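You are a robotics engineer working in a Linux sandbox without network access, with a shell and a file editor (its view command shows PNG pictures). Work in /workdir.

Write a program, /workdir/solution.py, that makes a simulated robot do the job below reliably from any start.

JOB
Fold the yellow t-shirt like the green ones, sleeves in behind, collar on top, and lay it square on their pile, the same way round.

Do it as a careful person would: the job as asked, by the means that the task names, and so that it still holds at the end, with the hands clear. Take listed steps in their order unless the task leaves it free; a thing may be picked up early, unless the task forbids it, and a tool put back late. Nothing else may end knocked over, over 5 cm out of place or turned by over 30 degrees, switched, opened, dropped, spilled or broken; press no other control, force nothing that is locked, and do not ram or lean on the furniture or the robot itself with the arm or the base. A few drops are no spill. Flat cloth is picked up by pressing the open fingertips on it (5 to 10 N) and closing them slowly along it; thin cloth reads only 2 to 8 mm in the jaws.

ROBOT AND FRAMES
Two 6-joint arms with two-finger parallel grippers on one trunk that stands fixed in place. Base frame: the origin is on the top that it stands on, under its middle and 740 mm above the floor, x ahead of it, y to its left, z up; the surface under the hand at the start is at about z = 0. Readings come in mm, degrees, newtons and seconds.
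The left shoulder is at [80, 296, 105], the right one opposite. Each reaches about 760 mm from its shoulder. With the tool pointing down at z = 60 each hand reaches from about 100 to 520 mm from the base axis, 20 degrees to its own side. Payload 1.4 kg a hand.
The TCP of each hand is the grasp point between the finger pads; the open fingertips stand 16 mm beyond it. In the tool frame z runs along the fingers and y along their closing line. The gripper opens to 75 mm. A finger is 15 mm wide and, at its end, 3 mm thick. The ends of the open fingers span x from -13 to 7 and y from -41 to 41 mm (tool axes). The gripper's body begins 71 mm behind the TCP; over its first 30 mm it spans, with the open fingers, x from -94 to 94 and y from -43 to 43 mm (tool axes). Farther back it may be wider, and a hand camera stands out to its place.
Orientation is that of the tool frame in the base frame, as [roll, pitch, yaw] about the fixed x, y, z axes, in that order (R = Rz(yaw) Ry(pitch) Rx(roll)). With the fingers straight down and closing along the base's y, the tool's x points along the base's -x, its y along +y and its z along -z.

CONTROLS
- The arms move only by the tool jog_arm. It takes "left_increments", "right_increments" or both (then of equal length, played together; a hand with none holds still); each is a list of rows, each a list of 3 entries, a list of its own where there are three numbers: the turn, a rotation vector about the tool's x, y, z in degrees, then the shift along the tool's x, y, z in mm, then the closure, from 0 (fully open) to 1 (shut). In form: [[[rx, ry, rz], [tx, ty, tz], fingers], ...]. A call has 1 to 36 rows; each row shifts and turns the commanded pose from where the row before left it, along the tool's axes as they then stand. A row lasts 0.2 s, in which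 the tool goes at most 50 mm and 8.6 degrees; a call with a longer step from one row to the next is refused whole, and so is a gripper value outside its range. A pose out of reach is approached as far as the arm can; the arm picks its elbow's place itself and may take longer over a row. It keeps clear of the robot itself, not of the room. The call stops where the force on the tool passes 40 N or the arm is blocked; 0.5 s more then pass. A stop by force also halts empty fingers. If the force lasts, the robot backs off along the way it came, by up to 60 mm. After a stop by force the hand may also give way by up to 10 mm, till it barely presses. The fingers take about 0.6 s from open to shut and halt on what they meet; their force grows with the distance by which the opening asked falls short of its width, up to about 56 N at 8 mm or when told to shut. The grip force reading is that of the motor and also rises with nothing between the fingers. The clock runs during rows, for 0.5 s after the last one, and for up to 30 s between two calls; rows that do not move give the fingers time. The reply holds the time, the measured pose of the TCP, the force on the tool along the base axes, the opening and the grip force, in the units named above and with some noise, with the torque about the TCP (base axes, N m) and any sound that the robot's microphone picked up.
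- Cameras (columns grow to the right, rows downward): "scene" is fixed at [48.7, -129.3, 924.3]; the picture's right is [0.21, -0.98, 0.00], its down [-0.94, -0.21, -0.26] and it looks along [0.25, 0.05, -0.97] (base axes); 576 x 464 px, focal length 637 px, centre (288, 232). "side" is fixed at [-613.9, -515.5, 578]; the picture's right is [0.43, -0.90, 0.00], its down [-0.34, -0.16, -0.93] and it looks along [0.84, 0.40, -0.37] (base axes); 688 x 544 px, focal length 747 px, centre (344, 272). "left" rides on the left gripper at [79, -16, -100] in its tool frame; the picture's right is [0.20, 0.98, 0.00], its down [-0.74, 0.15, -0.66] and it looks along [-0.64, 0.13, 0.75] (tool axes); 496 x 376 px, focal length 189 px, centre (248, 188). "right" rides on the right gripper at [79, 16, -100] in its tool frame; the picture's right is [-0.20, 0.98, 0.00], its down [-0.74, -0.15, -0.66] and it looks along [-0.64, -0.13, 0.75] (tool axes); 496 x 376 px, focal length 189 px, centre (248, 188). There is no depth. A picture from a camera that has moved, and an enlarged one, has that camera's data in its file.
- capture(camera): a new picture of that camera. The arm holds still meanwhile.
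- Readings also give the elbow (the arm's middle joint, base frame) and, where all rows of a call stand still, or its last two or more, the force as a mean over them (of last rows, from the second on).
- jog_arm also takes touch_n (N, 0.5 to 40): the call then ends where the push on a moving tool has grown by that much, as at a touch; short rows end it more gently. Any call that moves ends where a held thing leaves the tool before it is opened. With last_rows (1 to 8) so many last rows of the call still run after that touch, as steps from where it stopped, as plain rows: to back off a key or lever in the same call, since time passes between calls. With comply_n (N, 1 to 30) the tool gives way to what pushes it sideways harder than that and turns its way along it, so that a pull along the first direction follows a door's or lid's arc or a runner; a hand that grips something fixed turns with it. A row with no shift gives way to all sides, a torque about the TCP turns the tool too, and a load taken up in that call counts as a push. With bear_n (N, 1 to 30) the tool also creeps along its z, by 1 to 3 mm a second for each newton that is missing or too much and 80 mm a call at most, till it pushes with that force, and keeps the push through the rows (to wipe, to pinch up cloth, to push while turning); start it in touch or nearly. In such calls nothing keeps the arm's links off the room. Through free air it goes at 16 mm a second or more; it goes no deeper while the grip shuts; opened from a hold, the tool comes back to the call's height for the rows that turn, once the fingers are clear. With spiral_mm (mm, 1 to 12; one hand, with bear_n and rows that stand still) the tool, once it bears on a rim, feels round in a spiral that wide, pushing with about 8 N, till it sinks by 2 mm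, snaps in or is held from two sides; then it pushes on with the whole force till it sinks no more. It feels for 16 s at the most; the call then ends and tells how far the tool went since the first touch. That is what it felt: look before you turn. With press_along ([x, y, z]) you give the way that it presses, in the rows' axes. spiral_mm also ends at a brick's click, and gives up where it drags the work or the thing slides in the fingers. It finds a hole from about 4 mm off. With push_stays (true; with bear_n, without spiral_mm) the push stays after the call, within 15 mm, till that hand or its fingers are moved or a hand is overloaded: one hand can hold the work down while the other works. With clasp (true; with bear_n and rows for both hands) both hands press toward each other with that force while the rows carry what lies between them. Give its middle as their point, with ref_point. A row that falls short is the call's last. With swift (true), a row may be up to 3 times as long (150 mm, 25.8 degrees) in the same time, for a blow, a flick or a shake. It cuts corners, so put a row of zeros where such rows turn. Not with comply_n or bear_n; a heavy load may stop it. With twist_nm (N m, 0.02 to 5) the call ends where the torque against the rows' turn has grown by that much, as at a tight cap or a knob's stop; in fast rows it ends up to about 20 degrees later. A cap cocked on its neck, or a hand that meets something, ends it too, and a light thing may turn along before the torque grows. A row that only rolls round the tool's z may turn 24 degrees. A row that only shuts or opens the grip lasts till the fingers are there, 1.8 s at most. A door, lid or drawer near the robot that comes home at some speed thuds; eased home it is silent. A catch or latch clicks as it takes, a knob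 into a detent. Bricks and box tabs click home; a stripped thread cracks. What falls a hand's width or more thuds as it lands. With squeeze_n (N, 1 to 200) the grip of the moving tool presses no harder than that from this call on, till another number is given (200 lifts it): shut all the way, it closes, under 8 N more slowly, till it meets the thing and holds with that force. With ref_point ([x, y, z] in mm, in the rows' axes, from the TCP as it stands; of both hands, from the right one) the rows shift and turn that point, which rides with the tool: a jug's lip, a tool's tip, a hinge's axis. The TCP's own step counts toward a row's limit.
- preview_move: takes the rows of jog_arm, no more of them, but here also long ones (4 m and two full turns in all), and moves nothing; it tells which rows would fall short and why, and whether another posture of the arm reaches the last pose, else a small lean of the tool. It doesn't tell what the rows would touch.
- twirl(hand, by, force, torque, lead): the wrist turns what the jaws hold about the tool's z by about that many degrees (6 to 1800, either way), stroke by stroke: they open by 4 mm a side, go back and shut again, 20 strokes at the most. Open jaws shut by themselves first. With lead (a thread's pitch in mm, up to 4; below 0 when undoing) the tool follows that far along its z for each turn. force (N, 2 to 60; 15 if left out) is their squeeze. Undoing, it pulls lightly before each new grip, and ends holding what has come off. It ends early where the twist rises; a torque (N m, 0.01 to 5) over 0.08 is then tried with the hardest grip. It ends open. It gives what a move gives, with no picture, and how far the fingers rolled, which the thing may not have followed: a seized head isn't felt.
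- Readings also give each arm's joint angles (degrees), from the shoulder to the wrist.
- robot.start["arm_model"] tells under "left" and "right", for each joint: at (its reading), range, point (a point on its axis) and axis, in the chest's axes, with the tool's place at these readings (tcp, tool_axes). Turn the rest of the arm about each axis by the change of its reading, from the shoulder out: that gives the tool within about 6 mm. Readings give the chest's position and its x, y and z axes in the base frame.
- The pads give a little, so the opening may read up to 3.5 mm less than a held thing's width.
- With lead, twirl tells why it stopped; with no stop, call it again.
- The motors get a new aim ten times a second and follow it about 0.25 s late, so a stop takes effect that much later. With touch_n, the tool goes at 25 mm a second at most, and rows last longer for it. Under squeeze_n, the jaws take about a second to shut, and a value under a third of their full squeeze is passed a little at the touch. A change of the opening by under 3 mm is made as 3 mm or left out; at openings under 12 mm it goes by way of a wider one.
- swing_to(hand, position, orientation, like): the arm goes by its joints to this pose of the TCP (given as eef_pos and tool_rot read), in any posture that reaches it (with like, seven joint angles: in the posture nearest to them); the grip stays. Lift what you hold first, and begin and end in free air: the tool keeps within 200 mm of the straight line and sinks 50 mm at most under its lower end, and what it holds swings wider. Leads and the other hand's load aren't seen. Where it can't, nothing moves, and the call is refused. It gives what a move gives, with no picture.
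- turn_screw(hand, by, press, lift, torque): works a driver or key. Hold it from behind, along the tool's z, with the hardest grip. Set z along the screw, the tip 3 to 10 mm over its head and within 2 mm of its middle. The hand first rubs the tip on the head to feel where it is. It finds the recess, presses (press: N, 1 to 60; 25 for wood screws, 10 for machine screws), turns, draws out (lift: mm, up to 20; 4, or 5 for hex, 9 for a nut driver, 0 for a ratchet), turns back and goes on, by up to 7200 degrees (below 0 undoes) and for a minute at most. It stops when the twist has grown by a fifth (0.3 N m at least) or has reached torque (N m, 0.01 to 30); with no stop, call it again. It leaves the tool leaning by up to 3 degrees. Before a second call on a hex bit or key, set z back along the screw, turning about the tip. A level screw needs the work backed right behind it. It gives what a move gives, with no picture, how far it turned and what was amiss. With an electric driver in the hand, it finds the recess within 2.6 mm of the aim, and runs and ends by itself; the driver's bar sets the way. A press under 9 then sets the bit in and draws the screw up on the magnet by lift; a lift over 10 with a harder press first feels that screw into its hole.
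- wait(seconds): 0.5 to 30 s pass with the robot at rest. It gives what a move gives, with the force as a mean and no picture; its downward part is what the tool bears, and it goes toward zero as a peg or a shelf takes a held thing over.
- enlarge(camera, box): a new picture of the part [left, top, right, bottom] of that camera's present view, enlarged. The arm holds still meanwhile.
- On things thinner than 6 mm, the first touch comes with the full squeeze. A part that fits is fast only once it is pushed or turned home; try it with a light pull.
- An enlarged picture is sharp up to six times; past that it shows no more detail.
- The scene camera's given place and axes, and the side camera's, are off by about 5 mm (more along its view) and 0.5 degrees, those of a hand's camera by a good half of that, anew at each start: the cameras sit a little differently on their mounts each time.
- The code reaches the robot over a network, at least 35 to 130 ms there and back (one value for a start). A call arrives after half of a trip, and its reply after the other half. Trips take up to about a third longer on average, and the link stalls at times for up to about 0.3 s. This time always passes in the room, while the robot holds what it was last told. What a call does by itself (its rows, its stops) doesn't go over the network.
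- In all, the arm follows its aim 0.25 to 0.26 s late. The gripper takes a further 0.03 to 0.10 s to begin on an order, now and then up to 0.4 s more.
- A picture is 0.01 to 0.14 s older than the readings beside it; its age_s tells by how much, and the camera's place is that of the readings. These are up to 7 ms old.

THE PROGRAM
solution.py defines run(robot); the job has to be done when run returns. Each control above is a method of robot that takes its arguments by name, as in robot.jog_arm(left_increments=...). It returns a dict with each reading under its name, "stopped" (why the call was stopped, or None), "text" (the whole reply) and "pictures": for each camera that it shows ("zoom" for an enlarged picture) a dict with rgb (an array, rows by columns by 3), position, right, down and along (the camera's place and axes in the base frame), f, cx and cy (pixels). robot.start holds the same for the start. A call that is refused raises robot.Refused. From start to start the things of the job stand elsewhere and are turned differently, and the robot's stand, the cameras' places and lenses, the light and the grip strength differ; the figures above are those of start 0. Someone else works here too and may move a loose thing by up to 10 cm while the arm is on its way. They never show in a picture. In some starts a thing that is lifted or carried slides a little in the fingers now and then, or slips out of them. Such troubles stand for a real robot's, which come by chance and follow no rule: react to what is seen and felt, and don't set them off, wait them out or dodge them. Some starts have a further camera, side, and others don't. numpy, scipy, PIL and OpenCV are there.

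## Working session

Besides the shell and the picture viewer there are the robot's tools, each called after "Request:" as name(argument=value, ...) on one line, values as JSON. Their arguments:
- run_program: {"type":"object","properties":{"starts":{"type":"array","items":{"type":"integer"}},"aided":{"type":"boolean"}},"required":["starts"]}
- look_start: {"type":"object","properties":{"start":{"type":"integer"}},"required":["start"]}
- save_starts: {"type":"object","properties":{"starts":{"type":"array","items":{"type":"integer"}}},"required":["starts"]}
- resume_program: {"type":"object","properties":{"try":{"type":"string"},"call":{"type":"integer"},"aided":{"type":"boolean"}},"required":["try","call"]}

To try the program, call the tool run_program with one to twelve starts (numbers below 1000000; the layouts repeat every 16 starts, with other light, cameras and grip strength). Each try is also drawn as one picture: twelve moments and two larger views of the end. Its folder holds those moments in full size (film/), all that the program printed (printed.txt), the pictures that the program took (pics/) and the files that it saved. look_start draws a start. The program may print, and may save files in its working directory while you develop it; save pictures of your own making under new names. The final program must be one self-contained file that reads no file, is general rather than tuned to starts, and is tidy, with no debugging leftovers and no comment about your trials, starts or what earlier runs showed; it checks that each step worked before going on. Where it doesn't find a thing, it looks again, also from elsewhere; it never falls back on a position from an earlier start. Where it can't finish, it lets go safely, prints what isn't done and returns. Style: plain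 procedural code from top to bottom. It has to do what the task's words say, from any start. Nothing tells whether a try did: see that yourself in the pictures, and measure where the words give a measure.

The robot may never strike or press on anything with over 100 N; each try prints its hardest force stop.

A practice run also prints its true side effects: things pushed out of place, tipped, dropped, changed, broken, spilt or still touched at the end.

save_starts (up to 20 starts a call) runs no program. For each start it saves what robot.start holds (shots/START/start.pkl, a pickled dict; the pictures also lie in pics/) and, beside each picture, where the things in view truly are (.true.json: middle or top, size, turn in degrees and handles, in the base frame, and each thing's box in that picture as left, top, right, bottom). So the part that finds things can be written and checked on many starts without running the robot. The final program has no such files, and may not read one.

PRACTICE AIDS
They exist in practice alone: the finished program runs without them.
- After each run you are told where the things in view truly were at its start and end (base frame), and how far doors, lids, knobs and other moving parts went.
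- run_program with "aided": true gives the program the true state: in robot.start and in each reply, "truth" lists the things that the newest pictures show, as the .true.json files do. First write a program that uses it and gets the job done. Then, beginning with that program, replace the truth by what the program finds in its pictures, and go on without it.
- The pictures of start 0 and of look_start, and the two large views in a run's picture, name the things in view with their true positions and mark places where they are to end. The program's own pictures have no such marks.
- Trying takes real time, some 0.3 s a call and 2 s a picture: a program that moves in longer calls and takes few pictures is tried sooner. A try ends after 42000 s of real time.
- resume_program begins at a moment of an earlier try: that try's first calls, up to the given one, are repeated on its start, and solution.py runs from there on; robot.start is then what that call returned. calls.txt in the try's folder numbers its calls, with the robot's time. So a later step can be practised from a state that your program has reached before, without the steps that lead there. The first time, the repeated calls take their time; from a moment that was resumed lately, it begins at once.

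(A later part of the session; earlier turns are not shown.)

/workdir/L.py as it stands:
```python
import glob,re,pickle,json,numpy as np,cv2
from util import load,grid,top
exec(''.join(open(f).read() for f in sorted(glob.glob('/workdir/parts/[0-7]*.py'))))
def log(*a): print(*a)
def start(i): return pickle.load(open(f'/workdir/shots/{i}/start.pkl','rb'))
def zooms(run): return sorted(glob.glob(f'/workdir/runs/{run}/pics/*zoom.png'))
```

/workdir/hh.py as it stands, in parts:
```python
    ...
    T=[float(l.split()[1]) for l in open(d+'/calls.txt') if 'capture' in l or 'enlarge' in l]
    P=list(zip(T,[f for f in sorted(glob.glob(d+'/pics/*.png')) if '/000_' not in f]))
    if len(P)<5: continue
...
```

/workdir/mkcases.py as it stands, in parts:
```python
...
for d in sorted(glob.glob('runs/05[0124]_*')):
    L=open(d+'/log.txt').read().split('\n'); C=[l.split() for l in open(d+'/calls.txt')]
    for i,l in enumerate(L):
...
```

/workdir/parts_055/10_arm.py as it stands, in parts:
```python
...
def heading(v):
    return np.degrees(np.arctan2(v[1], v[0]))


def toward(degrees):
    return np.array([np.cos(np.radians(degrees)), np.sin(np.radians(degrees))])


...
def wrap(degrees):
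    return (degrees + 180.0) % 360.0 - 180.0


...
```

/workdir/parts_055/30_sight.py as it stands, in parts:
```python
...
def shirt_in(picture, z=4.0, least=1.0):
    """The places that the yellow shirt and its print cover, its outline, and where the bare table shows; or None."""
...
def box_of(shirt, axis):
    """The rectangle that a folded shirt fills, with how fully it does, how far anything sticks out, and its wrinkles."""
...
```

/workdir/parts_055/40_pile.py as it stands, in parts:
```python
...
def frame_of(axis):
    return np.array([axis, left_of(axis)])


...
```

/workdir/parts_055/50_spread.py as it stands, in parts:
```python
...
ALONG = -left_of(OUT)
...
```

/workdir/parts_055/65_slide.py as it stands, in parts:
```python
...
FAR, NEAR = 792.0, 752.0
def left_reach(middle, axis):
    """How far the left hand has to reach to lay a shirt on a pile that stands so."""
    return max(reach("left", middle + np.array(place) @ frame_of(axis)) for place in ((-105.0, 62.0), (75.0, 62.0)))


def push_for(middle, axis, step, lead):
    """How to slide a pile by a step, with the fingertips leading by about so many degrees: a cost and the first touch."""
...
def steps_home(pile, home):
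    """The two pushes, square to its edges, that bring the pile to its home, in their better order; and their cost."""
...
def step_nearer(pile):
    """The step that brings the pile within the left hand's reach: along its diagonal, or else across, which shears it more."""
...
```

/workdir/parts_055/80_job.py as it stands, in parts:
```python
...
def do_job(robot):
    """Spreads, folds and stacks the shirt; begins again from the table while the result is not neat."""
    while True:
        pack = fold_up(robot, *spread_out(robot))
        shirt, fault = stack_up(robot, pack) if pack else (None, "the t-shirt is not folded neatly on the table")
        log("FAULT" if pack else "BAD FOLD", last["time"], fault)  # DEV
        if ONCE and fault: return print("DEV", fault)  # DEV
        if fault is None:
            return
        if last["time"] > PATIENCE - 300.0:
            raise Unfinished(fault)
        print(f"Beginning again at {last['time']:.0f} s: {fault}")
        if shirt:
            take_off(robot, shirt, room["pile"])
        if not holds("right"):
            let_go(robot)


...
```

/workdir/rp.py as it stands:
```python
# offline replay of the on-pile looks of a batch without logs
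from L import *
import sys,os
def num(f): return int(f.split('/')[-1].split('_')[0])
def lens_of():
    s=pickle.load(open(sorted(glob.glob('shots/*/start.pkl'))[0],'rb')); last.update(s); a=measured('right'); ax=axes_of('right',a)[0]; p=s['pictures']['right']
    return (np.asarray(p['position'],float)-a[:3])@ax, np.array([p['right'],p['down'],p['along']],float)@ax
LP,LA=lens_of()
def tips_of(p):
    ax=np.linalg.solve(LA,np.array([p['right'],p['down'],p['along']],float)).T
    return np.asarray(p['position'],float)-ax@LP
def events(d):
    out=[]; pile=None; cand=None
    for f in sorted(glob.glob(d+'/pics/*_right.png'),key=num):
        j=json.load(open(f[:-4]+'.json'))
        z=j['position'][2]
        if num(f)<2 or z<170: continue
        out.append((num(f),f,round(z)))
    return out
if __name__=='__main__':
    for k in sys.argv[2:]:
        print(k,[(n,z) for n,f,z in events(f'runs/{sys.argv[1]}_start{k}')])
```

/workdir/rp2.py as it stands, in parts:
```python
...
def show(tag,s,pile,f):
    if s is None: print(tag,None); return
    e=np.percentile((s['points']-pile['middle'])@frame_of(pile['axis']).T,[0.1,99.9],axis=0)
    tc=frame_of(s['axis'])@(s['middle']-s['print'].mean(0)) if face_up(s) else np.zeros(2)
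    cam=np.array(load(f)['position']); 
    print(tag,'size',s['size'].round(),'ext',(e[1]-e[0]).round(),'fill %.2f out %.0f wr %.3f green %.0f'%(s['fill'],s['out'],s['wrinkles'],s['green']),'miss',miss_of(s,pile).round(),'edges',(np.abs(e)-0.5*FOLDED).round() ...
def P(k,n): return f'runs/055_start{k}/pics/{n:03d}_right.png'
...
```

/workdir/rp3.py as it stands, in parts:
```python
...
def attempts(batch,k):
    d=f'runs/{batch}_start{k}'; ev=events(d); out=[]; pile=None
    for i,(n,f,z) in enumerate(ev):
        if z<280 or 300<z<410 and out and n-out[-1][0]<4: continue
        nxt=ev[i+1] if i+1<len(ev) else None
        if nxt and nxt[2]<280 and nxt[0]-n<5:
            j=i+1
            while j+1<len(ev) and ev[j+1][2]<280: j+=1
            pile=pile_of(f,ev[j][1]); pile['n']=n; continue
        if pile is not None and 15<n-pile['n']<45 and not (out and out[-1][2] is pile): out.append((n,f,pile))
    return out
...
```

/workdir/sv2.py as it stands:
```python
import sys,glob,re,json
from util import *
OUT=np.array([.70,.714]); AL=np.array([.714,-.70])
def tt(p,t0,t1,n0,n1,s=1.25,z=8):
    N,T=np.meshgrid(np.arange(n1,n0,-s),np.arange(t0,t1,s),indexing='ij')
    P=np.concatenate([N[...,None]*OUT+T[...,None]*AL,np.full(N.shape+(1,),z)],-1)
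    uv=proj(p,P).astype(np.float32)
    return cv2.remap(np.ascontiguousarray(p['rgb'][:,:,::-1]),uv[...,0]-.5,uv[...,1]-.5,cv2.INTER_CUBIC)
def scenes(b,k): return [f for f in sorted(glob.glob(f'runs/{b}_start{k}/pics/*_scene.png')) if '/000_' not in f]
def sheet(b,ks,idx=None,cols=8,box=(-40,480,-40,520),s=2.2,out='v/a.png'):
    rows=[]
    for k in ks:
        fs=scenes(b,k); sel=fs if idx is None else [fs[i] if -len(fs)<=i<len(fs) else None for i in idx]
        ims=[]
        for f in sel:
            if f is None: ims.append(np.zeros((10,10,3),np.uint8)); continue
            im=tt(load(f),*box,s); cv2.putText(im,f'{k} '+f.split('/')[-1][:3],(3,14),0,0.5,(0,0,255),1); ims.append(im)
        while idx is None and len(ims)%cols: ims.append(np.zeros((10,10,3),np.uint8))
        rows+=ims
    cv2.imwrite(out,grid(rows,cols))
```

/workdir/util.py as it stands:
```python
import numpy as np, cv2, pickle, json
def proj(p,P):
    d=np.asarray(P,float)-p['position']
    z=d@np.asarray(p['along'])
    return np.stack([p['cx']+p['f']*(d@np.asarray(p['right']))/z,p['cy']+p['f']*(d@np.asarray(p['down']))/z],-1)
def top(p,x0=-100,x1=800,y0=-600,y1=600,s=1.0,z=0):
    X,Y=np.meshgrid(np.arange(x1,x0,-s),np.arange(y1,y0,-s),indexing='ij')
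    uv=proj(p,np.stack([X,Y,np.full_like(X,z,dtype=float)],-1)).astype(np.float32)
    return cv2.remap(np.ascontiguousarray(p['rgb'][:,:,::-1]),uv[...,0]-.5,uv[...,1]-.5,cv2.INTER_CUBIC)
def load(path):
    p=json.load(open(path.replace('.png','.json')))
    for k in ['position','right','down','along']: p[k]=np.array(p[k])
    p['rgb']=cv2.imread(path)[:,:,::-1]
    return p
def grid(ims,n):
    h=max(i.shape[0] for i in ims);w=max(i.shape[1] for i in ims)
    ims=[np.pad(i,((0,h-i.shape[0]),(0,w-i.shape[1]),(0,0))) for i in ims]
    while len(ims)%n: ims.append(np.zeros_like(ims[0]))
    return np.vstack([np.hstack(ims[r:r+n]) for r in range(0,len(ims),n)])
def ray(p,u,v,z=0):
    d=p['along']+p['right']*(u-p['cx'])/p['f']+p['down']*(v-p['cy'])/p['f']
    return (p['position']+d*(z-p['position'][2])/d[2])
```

View /workdir/v/a.png

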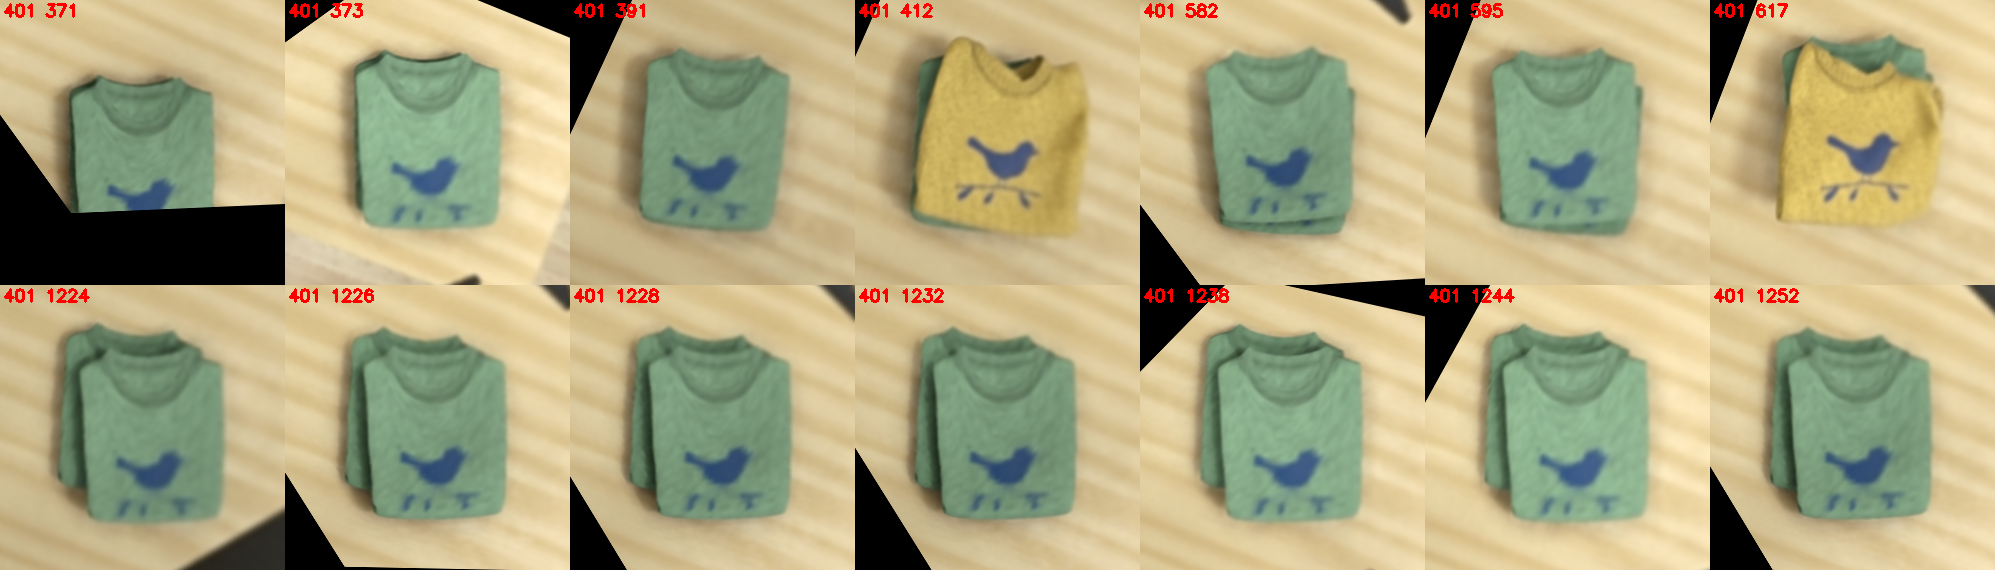

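```bash
cd /workdir; cat > tl.py <<'E'
from rp import *
import L; L.log=lambda *a:None
import rp; rp.log=L.log
from sv2 import tt
def timeline(batch,k):
    d=f'runs/{batch}_start{k}'
    caps=[(int(l.split()[0]),float(l.split()[1])) for l in open(d+'/calls.txt') if 'capture' in l]
    fs=[f for f in sorted(glob.glob(d+'/pics/*.png'),key=num) if num(f)>0]
    return [(c,t,f) for (c,t),f in zip(caps,fs)],len(caps),len(fs)
def again(batch,k):
    return [(float(l.split()[3]),l.split(': ')[1].strip()) for l in open(f'runs/{batch}_start{k}/printed.txt') if l.startswith('Beginning')]
if __name__=='__main__':
    ims=[]
    for k in range(400,412):
        T,a,b=timeline('055',k); print(k,a,b)
        for t,why in again('055',k):
            if 'table' not in why: continue
            S=[(c,u,f) for c,u,f in T if u<t+0.6 and 'scene' in f and u>t-130]
            # looks with parked arms: last one, and those before with a gap
            pick=[S[-1]]
            for i in range(len(S)-2,-1,-1):
                s=shirt_in(load(S[i][2]))
                nxt=[u for c,u,f in T if u>S[i][1]][0]
                nf=[f for c,u,f in T if u>S[i][1]][0]
                if 'scene' not in nf: pick.append(S[i])
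                if s is not None and s['area']>125000 and 'scene' not in nf: break
            pick=pick[::-1]
            if len(pick)>4: pick=[pick[0]]+pick[-3:]
            s=shirt_in(load(pick[-1][2])); b=box_of(s,OUT); print('  ',t,b['size'].round(),round(b['fill'],2),round(b['out']),round(b['wrinkles'],3))
            for c,u,f in pick:
                im=tt(load(f),-30,470,-20,480,500/250)[:250,:250].copy(); cv2.putText(im,f'{k} {u:.0f} {num(f)}',(3,16),0,0.5,(0,0,255),2); ims.append(im)
            while len(ims)%4: ims.append(np.zeros((250,250,3),np.uint8))
    cv2.imwrite('v/a.png',grid(ims,8))
E
python tl.py | grep -v '^BOX'
```

```text
400 236 236
   1424.0 [417. 175.] 0.96 21 0.062
401 253 253
   125.0 [221. 203.] 0.9 16 0.07
   1402.0 [409. 236.] 0.98 15 0.055
   1646.0 [404. 262.] 0.91 13 0.051
402 104 104
403 56 56
   124.0 [231. 217.] 0.95 11 0.044
404 33 33
405 379 379
   183.0 [423. 167.] 0.99 12 0.057
406 40 40
407 35 35
408 177 177
   761.0 [209. 226.] 0.96 12 0.064
   1304.0 [212. 214.] 0.96 15 0.043
409 313 313
   207.0 [194. 170.] 0.83 9 0.026
   1124.0 [333. 181.] 0.94 16 0.082
   2230.0 [212. 205.] 0.94 14 0.041
   2489.0 [223. 197.] 0.98 11 0.023
410 288 288
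411 35 35
```

View /workdir/v/a.png

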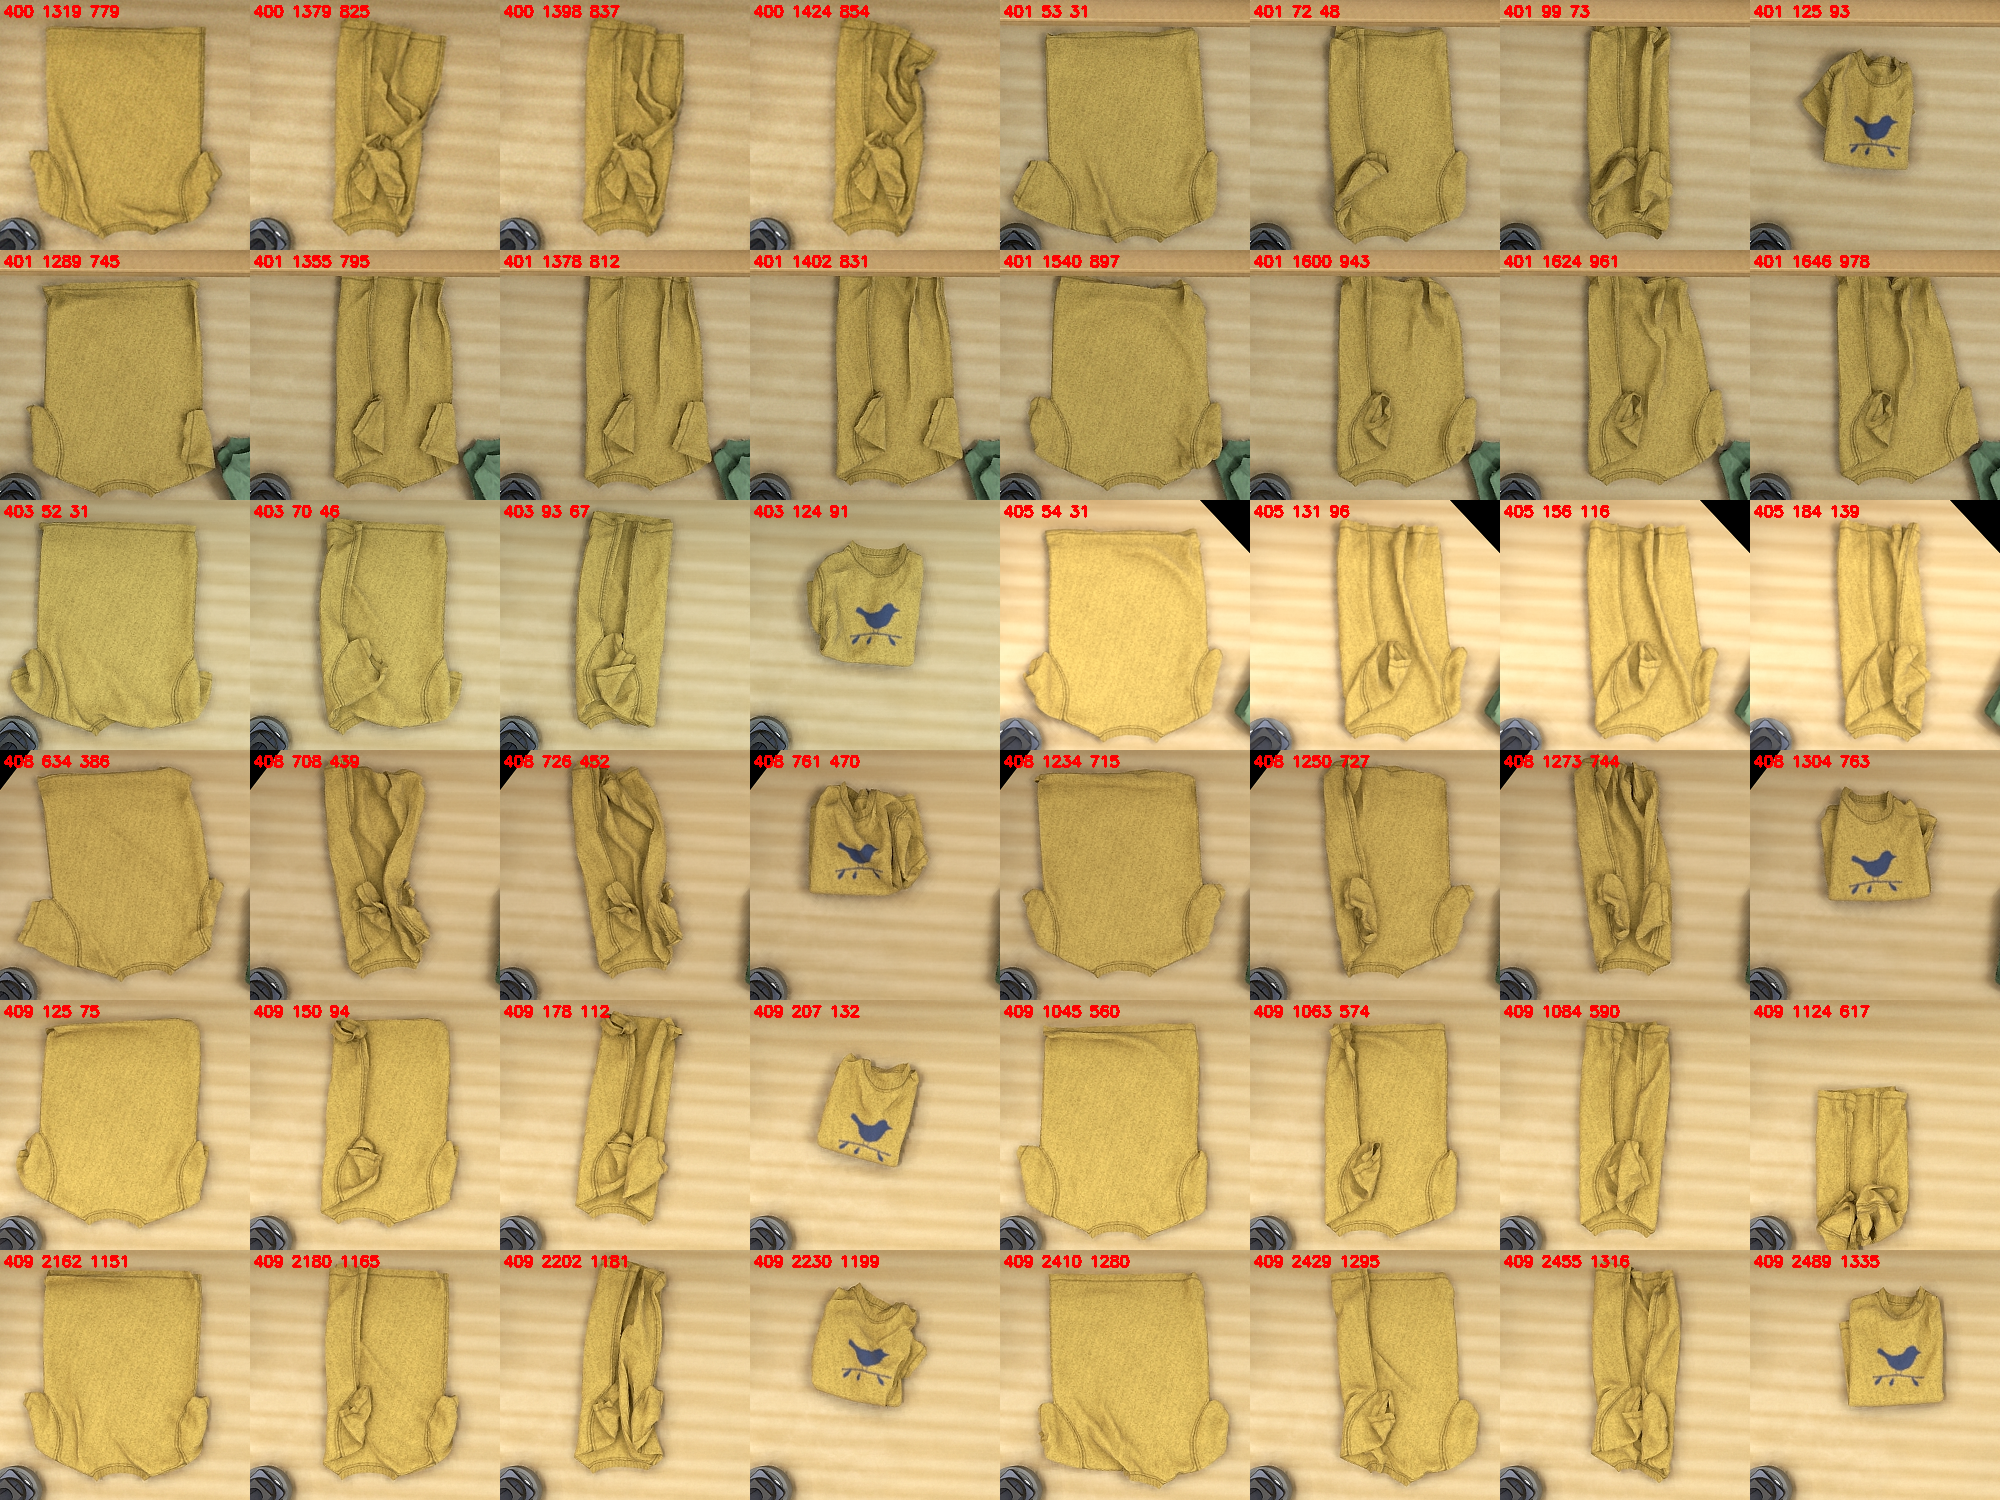

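```bash
cd /workdir; python - <<'E' | grep -v '^BOX'
from tl import *
ims=[]
for k,a,b,n in((405,70,160,24),(401,1305,1360,12)):
    T,_,_=timeline('055',k); c0=0
    for c,t,f in T:
        if a<t<b and c0<n:
            c0+=1
            im=tt(load(f),-30,470,-20,480,500/220)[:220,:220].copy() if 'scene' in f else cv2.resize(cv2.imread(f)[:300,80:420],(220,220))
            cv2.putText(im,f'{k} {t:.0f} {f.split("_")[-1][0]}',(3,16),0,0.5,(0,0,255),2); ims.append(im)
cv2.imwrite('v/a.png',grid(ims,9))
E
```

```text
(no output)
```

View /workdir/v/a.png

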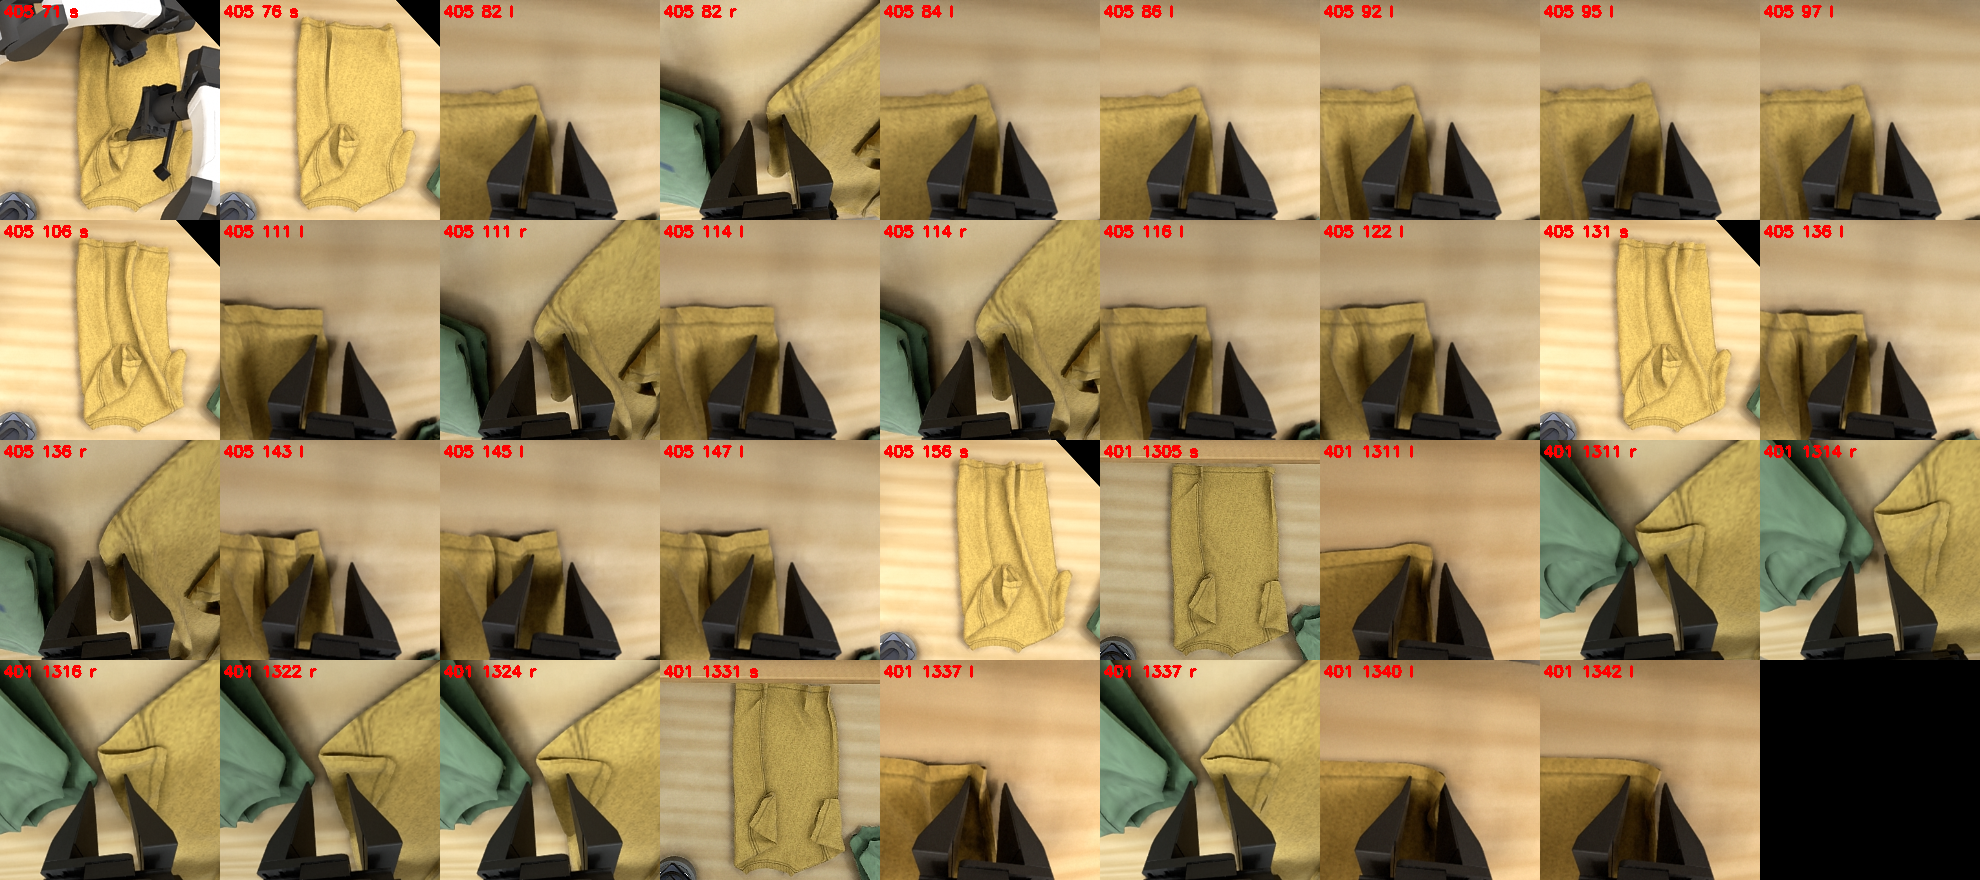

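```bash
cd /workdir; cat > cl.py <<'E'
from L import *
LAY=[(449,-400,29),(397,-492,66),(500,-366,33),(450,-426,19),(472,-367,28),(474,-321,17),(525,-378,79),(406,-432,61),(475,-325,38),(524,-372,22),(470,-387,64),(469,-441,58),(493,-341,45),(450,-528,49),(449,-374,15),(479,-364,50)]
def corner(m,a):
    C=m+np.array([[s*112,t*92] for s in(1,-1) for t in (1,-1)])@frame_of(a); C=C[np.argmin(C@ALONG)]
    return (round(C@ALONG),round(C@OUT))
if __name__=='__main__':
  for k,(x,y,h) in enumerate(LAY):
    m,a=np.array([x,y],float),toward(h); r=left_reach(m,a)
    if r<FAR-15: print(k,round(r),corner(m,a)); continue
    pile={'middle':m,'axis':a}; st=step_nearer(pile)
    print(k,round(r),corner(m,a),'now',round(wrap(heading(st)-h)),round(np.linalg.norm(st)),corner(m+st,a))
    for d in (0,18,36,90):
        way=toward(h+d); n=next((q for q in np.arange(20.,300,10) if left_reach(m+q*way,a)<NEAR),300); step=n*way
        print('      ',d,n,corner(m+step,a),'push',round(push_for(m,a,step,5.)[0]),'home',round(steps_home({**pile,'middle':m+step},m)[0]),len(steps_home({**pile,'middle':m+step},m)[1]))
E
python cl.py
```

```text
0 746 (480, -52)
1 895 (503, -1) now 36 150 (378, 82)
       0 200.0 (433, 187) push 4 home 49 1
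       18 160.0 (403, 125) push 5 home 32 2
       36 150.0 (378, 82) push 38 home 24 2
       90 280.0 (240, -98) push 275 home 372 1
2 743 (499, -1)
3 780 (487, -48) now 90 30 (460, -35)
       0 300 (621, 220) push 144 home 5299 1
       18 300 (532, 248) push 23 home 3999 2
       36 100.0 (471, 50) push 2 home 227 2
       90 30.0 (460, -35) push 39 home 1 1
4 731 (472, -11)
5 714 (429, 48)
6 860 (501, 140) now 36 110 (398, 179)
       0 150.0 (418, 266) push 11 home 136 1
       18 120.0 (407, 215) push 68 home 60 2
       36 110.0 (398, 179) push 137 home 34 2
       90 210.0 (326, 25) push 1020 home 192 1
7 830 (474, 59) now 36 80 (411, 109)
       0 120.0 (442, 175) push 2 home 40 1
       18 90.0 (424, 134) push 2 home 24 2
       36 80.0 (411, 109) push 21 home 21 2
       90 120.0 (358, 27) push 38 home 32 1
8 705 (461, 2)
9 777 (505, 35) now 90 30 (478, 47)
       0 300 (625, 310) push 862 home 8113 1
       18 300 (535, 334) push 950 home 6772 2
       36 120.0 (480, 152) push 2 home 1091 2
       90 30.0 (478, 47) push 90 home 1 1
10 815 (484, 130) now 36 70 (427, 171)
       0 100.0 (452, 225) push 2 home 89 1
       18 80.0 (436, 194) push 2 home 49 2
       36 70.0 (427, 171) push 39 home 34 2
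       90 90.0 (398, 101) push 72 home 0 1
11 852 (530, 103) now 36 110 (447, 176)
       0 200.0 (487, 298) push 2 home 469 1
       18 130.0 (464, 215) push 4 home 77 2
       36 110.0 (447, 176) push 50 home 42 2
       90 140.0 (393, 73) push 100 home 1 1
12 742 (498, -9)
13 909 (592, 44) now 36 180 (478, 183)
       0 300 (574, 344) push 21 home 1575 1
       18 230.0 (508, 258) push 22 home 167 2
       36 180.0 (478, 183) push 82 home 58 2
       90 200.0 (393, 32) push 206 home 1 1
14 743 (446, -2)
15 767 (496, 180)
```

```bash
cd /workdir; cat parts/05_dev.py parts/90_dev.py; cat b.sh; for k in 305 311 317 314; do echo == $k; grep -E '^(FINAL|BOX|   truth|   green|SLIDE|PUT)' runs/052_start$k/log.txt | tail -9 | cut -c1-330; done
```

```text
CAP = 330.0
AGAIN = False
ONCE = False

import numpy as np; np.set_printoptions(suppress=True, linewidth=250)
def log(*a):
    with open("log.txt", "a") as f:
        print(*a, file=f)


def check_paths(paths):
    if last["time"] > CAP and not room.get("capped"):
        room["capped"] = True
        raise Unfinished("time cap")
    for h, p in paths.items():
        s = slack(h, p)
        if s.min() < -2.5: log("REACH", h, s.min().round(1), p[s.argmin()].round())
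    both = [paths.get(h, aim[h][None]) for h in SIDE]
    n = max(len(b) for b in both)
    g = arms_apart(*[b[np.minimum(np.arange(n), len(b) - 1)] for b in both])
    if g.min() < 22: log("ARMS", g.min().round(), g.argmin(), n, [b[min(g.argmin(), len(b) - 1), :6].round().astype(int).tolist() for b in both])


def show(tag="", hands=("left", "right")):
    log(tag, last["time"], *[f"{h[0]} {measured(h)[:6].round().astype(int).tolist()} e{(measured(h)-aim[h])[:3].round().astype(int).tolist()} gap {last[h+'_finger_gap']}".replace(", ", ",") for h in hands])


def told(r):
    for t in r.get("truth", []):
        if "yellow" in t["name"]:
            log("   truth", str([t["own_corners"], t["neck"], t["lies_open"], t["top_z"], t["corners"]]).replace(".0,", ",").replace(".0]", "]").replace(" ", ""))
        elif "green" in t["name"] and room.get(("green", t["centre"][2] > 20)) != t["centre"]:
            room["green", t["centre"][2] > 20] = t["centre"]; log("   green", t["centre"], t["yaw"] + 90, t["tilt"])


def boxed(b):
    log("BOX", last["time"], b["middle"].round(), round(heading(b["axis"])), b["size"].round(), round(b["fill"], 2), round(b["out"]), round(1000 * b["wrinkles"]))


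def peek(robot):
    p = 0.5 * (aim["left"][:3] + aim["right"][:3]); p[2] = max(p[2] - 110, 60)
    if room.get("side"):
        u, z = project(room["side"], p); r = 230 * room["side"]["f"] / z
        told(robot.enlarge(camera="side", box=[int(max(0, u[0] - r)), int(max(0, u[1] - r)), int(min(688, u[0] + r)), int(min(544, u[1] + r))]))
    told(robot.capture(camera="right")); robot.capture(camera="left")




def picture_of(robot, camera):
    reply = robot.capture(camera=camera)
    if reply.get("truth") and (camera == "scene" or aim[camera][2] > 150): told(reply)
    return reply["pictures"][camera]
cat parts/*.py > solution.py
== 305
   green [383.0, -345.0, 31.0] 58.0 0
BOX 377.5 [ 400. -353.] 52 [208. 185.] 0.99 7 30
FINAL [  6. -12.] -8 [208. 185.] [226. 197.] green 15 [28. 13.]
   truth [[[416,-275,59],[452,-335,61],[419,-388,50],[352,-299,57]],[453,-266,43],0.26,87,[[268,-368,46],[409,-486,56],[515,-317,52],[387,-221,43]]]
   truth [[[447,-422,58],[488,-480,60],[459,-535,50],[385,-452,58]],[485,-408,43],0.26,86,[[307,-528,48],[457,-634,55],[550,-457,50],[412,-371,42]]]
   green [419.0, -496.0, 31.0] 63.0 0
   green [411.0, -477.0, 10.0] 60.0 0
BOX 412.3 [ 438. -499.] 58 [215. 184.] 0.99 9 31
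FINAL [  4. -11.] -8 [215. 184.] [236. 201.] green 27 [33. 10.]
== 311
   truth [[[432,-282,52],[463,-305,50],[450,-385,58],[318,-326,48]],[461,-265,43],0.26,78,[[273,-387,62],[416,-488,55],[524,-313,60],[398,-220,55]]]
BOX 181.4 [ 403. -356.] 54 [219. 178.] 1.0 8 23
FINAL [-3.  3.] -4 [219. 178.] [229. 183.] green 0 [31. 11.]
   truth [[[432,-282,52],[463,-305,50],[450,-385,58],[318,-326,48]],[461,-265,43],0.26,78,[[273,-387,62],[416,-488,55],[524,-313,60],[398,-220,55]]]
   truth [[[443,-368,54],[471,-391,51],[457,-471,58],[338,-420,49]],[473,-350,48],0.25,79,[[285,-474,63],[421,-574,52],[533,-400,57],[405,-310,50]]]
   green [412.0, -434.0, 31.0] 57.0 0
   green [404.0, -419.0, 10.0] 56.0 0
BOX 209.6 [ 417. -443.] 54 [222. 168.] 1.0 6 27
FINAL [-4.  3.] -4 [222. 168.] [231. 177.] green 19 [34. 10.]
== 317
   truth [[[257,-56,2],[234,126,2],[377,94,4],[268,-261,28]],[346,-145,2],0.5,59,[[220,-284,26],[263,-278,21],[380,107,8],[189,131,4]]]
   truth [[[264,82,2],[113,104,13],[398,191,6],[383,-184,34]],[464,-53,8],0.61,37,[[354,-218,22],[483,-3,24],[397,205,2],[84,94,13]]]
   truth [[[524,20,2],[340,217,9],[98,89,21],[367,-227,18]],[319,15,13],0.62,42,[[356,-231,20],[543,20,12],[369,224,2],[86,97,8]]]
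   truth [[[540,68,5],[356,261,2],[119,34,1],[314,-157,3]],[178,-149,3],0.87,30,[[77,21,16],[333,-218,9],[548,73,7],[349,268,2]]]
   truth [[[384,105,13],[243,16,28],[251,-256,26],[339,102,9]],[226,-95,9],0.36,46,[[206,-261,35],[276,-281,33],[406,83,9],[285,83,5]]]
   truth [[[259,-272,38],[184,-38,2],[300,29,1],[292,71,32]],[252,154,2],0.41,44,[[230,-269,24],[274,-265,18],[392,89,11],[243,153,5]]]
   truth [[[362,-205,26],[527,26,2],[264,218,1],[119,19,6]],[89,112,2],0.71,42,[[77,83,15],[348,-216,16],[531,36,2],[253,247,7]]]
   truth [[[575,70,9],[380,252,1],[161,72,1],[315,-190,12]],[189,-113,24],0.82,27,[[111,59,4],[345,-208,8],[591,57,2],[371,258,8]]]
   truth [[[300,187,10],[246,10,6],[257,-250,42],[326,68,1]],[181,-110,2],0.37,47,[[222,-270,15],[263,-275,28],[379,110,11],[300,187,10]]]
== 314
   truth [[[262,24,175],[304,-1,140],[286,-40,103],[263,5,97]],[294,28,180],0.1,227,[[181,10,42],[331,-97,49],[349,-67,51],[206,50,92]]]
   truth [[[357,108,9],[372,70,11],[333,18,26],[306,49,5]],[389,112,2],0.23,51,[[208,43,11],[344,-84,11],[440,78,6],[360,159,19]]]
BOX 901.5 [338.  49.] 48 [195. 191.] 0.9 9 62
   truth [[[357,108,9],[372,70,11],[333,18,26],[306,49,5]],[389,112,2],0.23,51,[[208,43,11],[344,-84,11],[440,78,6],[360,159,19]]]
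   truth [[[357,108,9],[372,70,11],[333,18,26],[306,49,5]],[389,112,2],0.23,51,[[208,43,11],[344,-84,11],[440,78,6],[360,159,19]]]
   truth [[[186,-62,22],[239,15,3],[360,-46,9],[240,-199,36]],[300,-168,50],0.29,54,[[204,-271,16],[295,-281,31],[367,-49,11],[229,12,2]]]
   truth [[[249,-28,22],[253,-243,26],[292,-33,5],[237,173,8]],[340,62,2],0.39,45,[[226,-271,21],[272,-282,27],[251,173,12],[182,145,2]]]
   truth [[[406,52,8],[375,-154,31],[501,17,6],[96,78,26]],[255,108,2],0.45,50,[[76,89,15],[379,-212,16],[507,9,5],[201,119,6]]]
   truth [[[318,245,2],[470,12,2],[398,-210,12],[56,55,14]],[280,16,6],0.66,32,[[46,45,11],[390,-221,12],[501,-4,12],[314,250,12]]]
```

```bash
cd /workdir; sed -n '/^def shirt_on/,$p' parts/70_stack.py; cat parts/80_job.py; sed -n '/^def find_pile/,/^def holds_at/p' parts/70_stack.py; sed -n '/^def pile_in/,$p' parts/40_pile.py
```

```text
def shirt_on(robot, pile):
    """The yellow shirt with its box, and how far the green shows beyond that, as seen from above the pile; or None."""
    picture = drooped(look_from(robot, pile["view"]), measured("right")[:3], pile["droop"])
    shirt = shirt_in(picture, PILE_TOP + 16.0)
    if shirt is None:
        return None
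    box, (colours, shown) = box_of(shirt, pile["axis"]), sample(picture, GRID, PILE_TOP)
    green = GRID[ndimage.binary_opening(np.logical_and(*green_mask(colours, shown & on_table(GRID))))]
    beyond = (np.abs((green - box["middle"]) @ frame_of(box["axis"]).T) - 0.5 * box["size"]).max(1)
    return {**shirt, **box, "green": np.sort(np.append(np.zeros(80), beyond[beyond < 140.0]))[-80]}


def sticks_out(robot, pile):
    """Whether anything of the shirt hangs out on the pile's right side, which the view from above hides."""
    frame = frame_of(pile["axis"])
    view = view_of(pile["middle"] + np.array([0.0, -70.0]) @ frame, np.array([-60.0, -160.0]) @ frame, 120.0)
    shirt = shirt_in(look_from(robot, view), PILE_TOP + 16.0)
    if shirt is None:
        return False
    stations = np.arange(-140.0, 141.0, 4.0)
    edge = -edges_along(shirt["points"], pile["middle"], pile["axis"], stations)[:, 0]
    stations, edge = stations[np.isfinite(edge)], edge[np.isfinite(edge)]
    if len(edge) < 20:
        return False
    slope = np.clip(np.median((edge[15:] - edge[:-15]) / 60.0), -0.2, 0.2)
    bulge = edge - slope * stations - np.median(edge - slope * stations)
    log("SIDEVIEW", round(bulge.max()), round(np.median(edge)), bulge[::3].round().astype(int).tolist())  # DEV
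    return bulge.max() > 17.0


def miss_of(shirt, pile):
    """How far the shirt lies from the pile's middle, toward the collar and to the left, and by how much it is turned."""
    return np.append(frame_of(pile["axis"]) @ (shirt["middle"] - pile["middle"]), wrap(heading(shirt["axis"]) - heading(pile["axis"])))


def fault_of(shirt, pile, margin):
    """What is wrong with the way the shirt lies on the pile, or None. The margin loosens the limits by so many mm."""
    if shirt is None or np.linalg.norm(shirt["middle"] - pile["middle"]) > 100.0:
        return "the t-shirt is not on the pile"
    edges = np.percentile((shirt["points"] - pile["middle"]) @ frame_of(pile["axis"]).T, [0.1, 99.9], axis=0)
    turn = abs(miss_of(shirt, pile)[2])
    to_collar = frame_of(shirt["axis"]) @ (shirt["middle"] - shirt["print"].mean(0)) if face_up(shirt) else np.zeros(2)
    boxed(shirt); log("FINAL", edges.mean(0).round(), round(miss_of(shirt, pile)[2]), shirt["size"].round(), (edges[1] - edges[0]).round(), "green", round(shirt["green"]), to_collar.round())  # DEV
    if to_collar[0] < 10.0 or turn > 20.0:
        return "the t-shirt is not the same way round as the others"
    if (shirt["size"] < FOLDED - [20.0, 14.0] - margin).any() or (edges[1] - edges[0] > FOLDED + [19.0, 19.0 + SIDE_SEEN] + margin).any():
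        return "the t-shirt is not folded to the size of the others"
    if shirt["fill"] < 0.92 - 0.01 * margin or shirt["out"] > 13.0 + 0.5 * margin or shirt["wrinkles"] > 0.0358 + 0.001 * margin:
        return "the t-shirt is not folded neatly"
    if abs(to_collar[1] - PRINT_ASIDE) > 18.0 + margin:
        return "the t-shirt's collar is not in the middle"
    if (np.abs(np.abs(edges) - 0.5 * FOLDED) > 20.0 + margin).any() or turn > 7.0 + 0.3 * margin or shirt["green"] > 22.0 + margin:
        return "the t-shirt does not lie square on the pile"
    return None


def take_off(robot, shirt, pile):
    """Lifts the shirt off the pile, as far as it lies on it, and draws it out on the table."""
    local = (shirt["points"] - pile["middle"]) @ frame_of(pile["axis"]).T
    inside = ndimage.binary_erosion(shirt["mask"], iterations=10)[shirt["mask"]]
    above = inside & (np.abs(local) < 0.5 * FOLDED - 35.0).all(1)
    if above.any():
        xy = shirt["points"][above][np.argmax(local[above] @ [1.0, 1.0])]
        grips = grips_for({"right": (xy, facing("right", xy) + 90.0, 45.0)}, PILE_TOP + 10.0)
        if take_hold(robot, grips, {"right": -pile["axis"]}) and carry(robot, {"right": [held_at("right", xy, 400.0)]}, 200.0):
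            draw_out(robot)


def bring_near(robot):
    """Finds the pile and, if the left hand can't reach over it, slides it nearer. Returns it as it stands then."""
    pile = room["pile"] = find_pile(robot, *([room["pile"]["middle"]] if "pile" in room else []))
    room.setdefault("home", pile)
    for _ in range(3):
        if left_reach(pile["middle"], pile["axis"]) > FAR:
            log("STEP", step_nearer(pile).round())  # DEV
            room["pile"] = {**pile, "middle": slide_pile(robot, pile["middle"], pile["axis"], step_nearer(pile), 5.0)}
            pile = room["pile"] = find_pile(robot, room["pile"]["middle"])
    let_go(robot)
    return pile


def from_home():
    return np.linalg.norm(room["pile"]["middle"] - room["home"]["middle"]) if "home" in room else 0.0


def put_back(robot, shirt):
    """Slides the pile back to where it stood. A shirt that lies neatly on it shows where it gets to, and is returned as seen there."""
    home = room["home"]
    for tolerance in (24.0, 36.0, 42.0):
        if from_home() < tolerance:
            break
        pile, middle, before = room["pile"], room["pile"]["middle"], shirt
        for step in steps_home(pile, home["middle"])[1]:
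            log("STEP", step.round())  # DEV
            middle = slide_pile(robot, middle, pile["axis"], step, 20.0)
        room["pile"] = {**home, "middle": middle, "axis": pile["axis"]}
        shirt = before and shirt_on(robot, room["pile"])
        if shirt:
            room["pile"]["middle"] = pile["middle"] + shirt["middle"] - before["middle"]
            room["pile"]["axis"] = toward(heading(pile["axis"]) + heading(shirt["axis"]) - heading(before["axis"]))
        log("BACK", last["time"], (room["pile"]["middle"] - home["middle"]).round())  # DEV
    return shirt


def stack_up(robot, pack):
    """Puts the folded shirt on the pile, and the pile back in its place if it lies well.

    Returns the shirt as it is seen then, and what is wrong with it. It is judged more strictly while much time is left."""
    pile = bring_near(robot)
    if not lay_on_pile(robot, pack, pile):
        let_go(robot)
    shirt, margin = shirt_on(robot, pile), np.interp(last["time"] / PATIENCE, [0.15, 0.75], [0.0, 6.0])
    fault = fault_of(shirt, pile, margin)
    if fault is None and sticks_out(robot, pile):
        fault = "a part of the t-shirt sticks out"
    if ONCE: room["home"] = room["pile"]  # DEV
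    if fault is None:
        shirt = put_back(robot, shirt)
        return shirt, fault_of(shirt, room["pile"], margin + 14.0)
    if shirt and shirt["fill"] > 0.9 and (np.abs(miss_of(shirt, pile)) < [35.0, 35.0, 14.0]).all():
        room["misses"].append(np.mean(room["misses"], axis=0) + miss_of(shirt, pile))
    return shirt, fault


# ---------------------------------------------------------------- the job

def get_ready(robot):
    """Takes in how the arms and the cameras stand, and clears the view of the table."""
    last.update(robot.start)
    room.clear()
    room["misses"] = [np.zeros(3)]
    for hand in SIDE:
        aim[hand] = measured(hand)
    pictures = robot.start["pictures"]
    room["scene error"] = scene_error(pictures["scene"])
    room["side"] = pictures.get("side")  # DEV
    axes, picture = axes_of("right", aim["right"])[0], pictures["right"]
    room["right lens"] = {**picture, "position": (np.asarray(picture["position"], float) - aim["right"][:3]) @ axes,
                          **{k: np.asarray(picture[k], float) @ axes for k in ("right", "down", "along")}}
    let_go(robot)


def do_job(robot):
    """Spreads, folds and stacks the shirt; begins again from the table while the result is not neat."""
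    while True:
        pack = fold_up(robot, *spread_out(robot))
        shirt, fault = stack_up(robot, pack) if pack else (None, "the t-shirt is not folded neatly on the table")
        log("FAULT" if pack else "BAD FOLD", last["time"], fault)  # DEV
        if ONCE and fault: return print("DEV", fault)  # DEV
        if fault is None:
            return
        if last["time"] > PATIENCE - 300.0:
            raise Unfinished(fault)
        print(f"Beginning again at {last['time']:.0f} s: {fault}")
        if shirt:
            take_off(robot, shirt, room["pile"])
        if not holds("right"):
            let_go(robot)


def run(robot):
    get_ready(robot)
    try:
        do_job(robot)
        print("The t-shirt lies folded on the pile.")
    except Unfinished as why:
        log("UNFINISHED", why)  # DEV
        print("Not done:", why)
        let_go(robot)
        if "home" in room:
            put_back(robot, None)
    if from_home() > 48.0:
        print("Not done: the pile is not back in its place")
    let_go(robot)
def find_pile(robot, *guesses):
    """The pile, with the pose from which it was seen from above."""
    for guess in guesses + (spot(590.0, 60.0), spot(600.0, -130.0), spot(600.0, 250.0), spot(400.0, 100.0)):
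        for _ in range(3):
            pose = view_of(guess)
            picture, tips = look_from(robot, pose), measured("right")[:3]
            pile = pile_in(picture, tips)
            if pile is None:
                break
            if pile["sure"] and np.linalg.norm(pile["middle"] - guess) < 70.0:
                closer = pile_in(picture, tips, set_right(robot, pile["middle"], pile["axis"]))
                return {**(closer if closer["sure"] else pile), "view": pose}
            guess = pile["middle"]
    raise Unfinished("the pile of green t-shirts can't be seen")


def holds_at(hand, seam, point, axis, slant):
def pile_in(picture, tips, known=None):
    """The pile in a hand's picture, as the fingertips will find it, with the hand's droop; None if it doesn't show.

    known is where its middle has been found from close by."""
    top = green_top(picture)
    if top is None:
        return None
    covered, printed, edge = top

    def misfit(x):
        off = off_outline(rays_to_plane(drooped(picture, tips, x[3:]), edge, PILE_TOP), x[:2], toward(x[2]))
        return np.concatenate([off / 4.0, x[3:] / [3.0, 3.0, 10.0], np.tile((x[:2] - known) / 4.0, 20) if known is not None else []])

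    middle = covered.mean(0)
    to_collar = middle - printed.mean(0)
    fits = [optimize.least_squares(misfit, [*middle, heading(to_collar) + turn, 0.0, 0.0, 0.0], loss="soft_l1", f_scale=0.7, max_nfev=25)
            for turn in (-40.0, 0.0, 40.0)]
    x = min(fits, key=lambda fit: fit.cost).x
    fit = np.percentile(misfit(x)[:len(edge)], 80)
    sure = np.linalg.norm(to_collar - 43.0 * toward(x[2])) < 15.0 and fit < 1.5 and np.abs(x[3:5]).max() < 10.0
    log("PILE", last.get("time"), x.round(1), (4.0 * fit).round(1), sure)  # DEV
    return {"middle": x[:2] if sure else middle, "axis": toward(x[2]), "droop": x[3:], "sure": sure}
```

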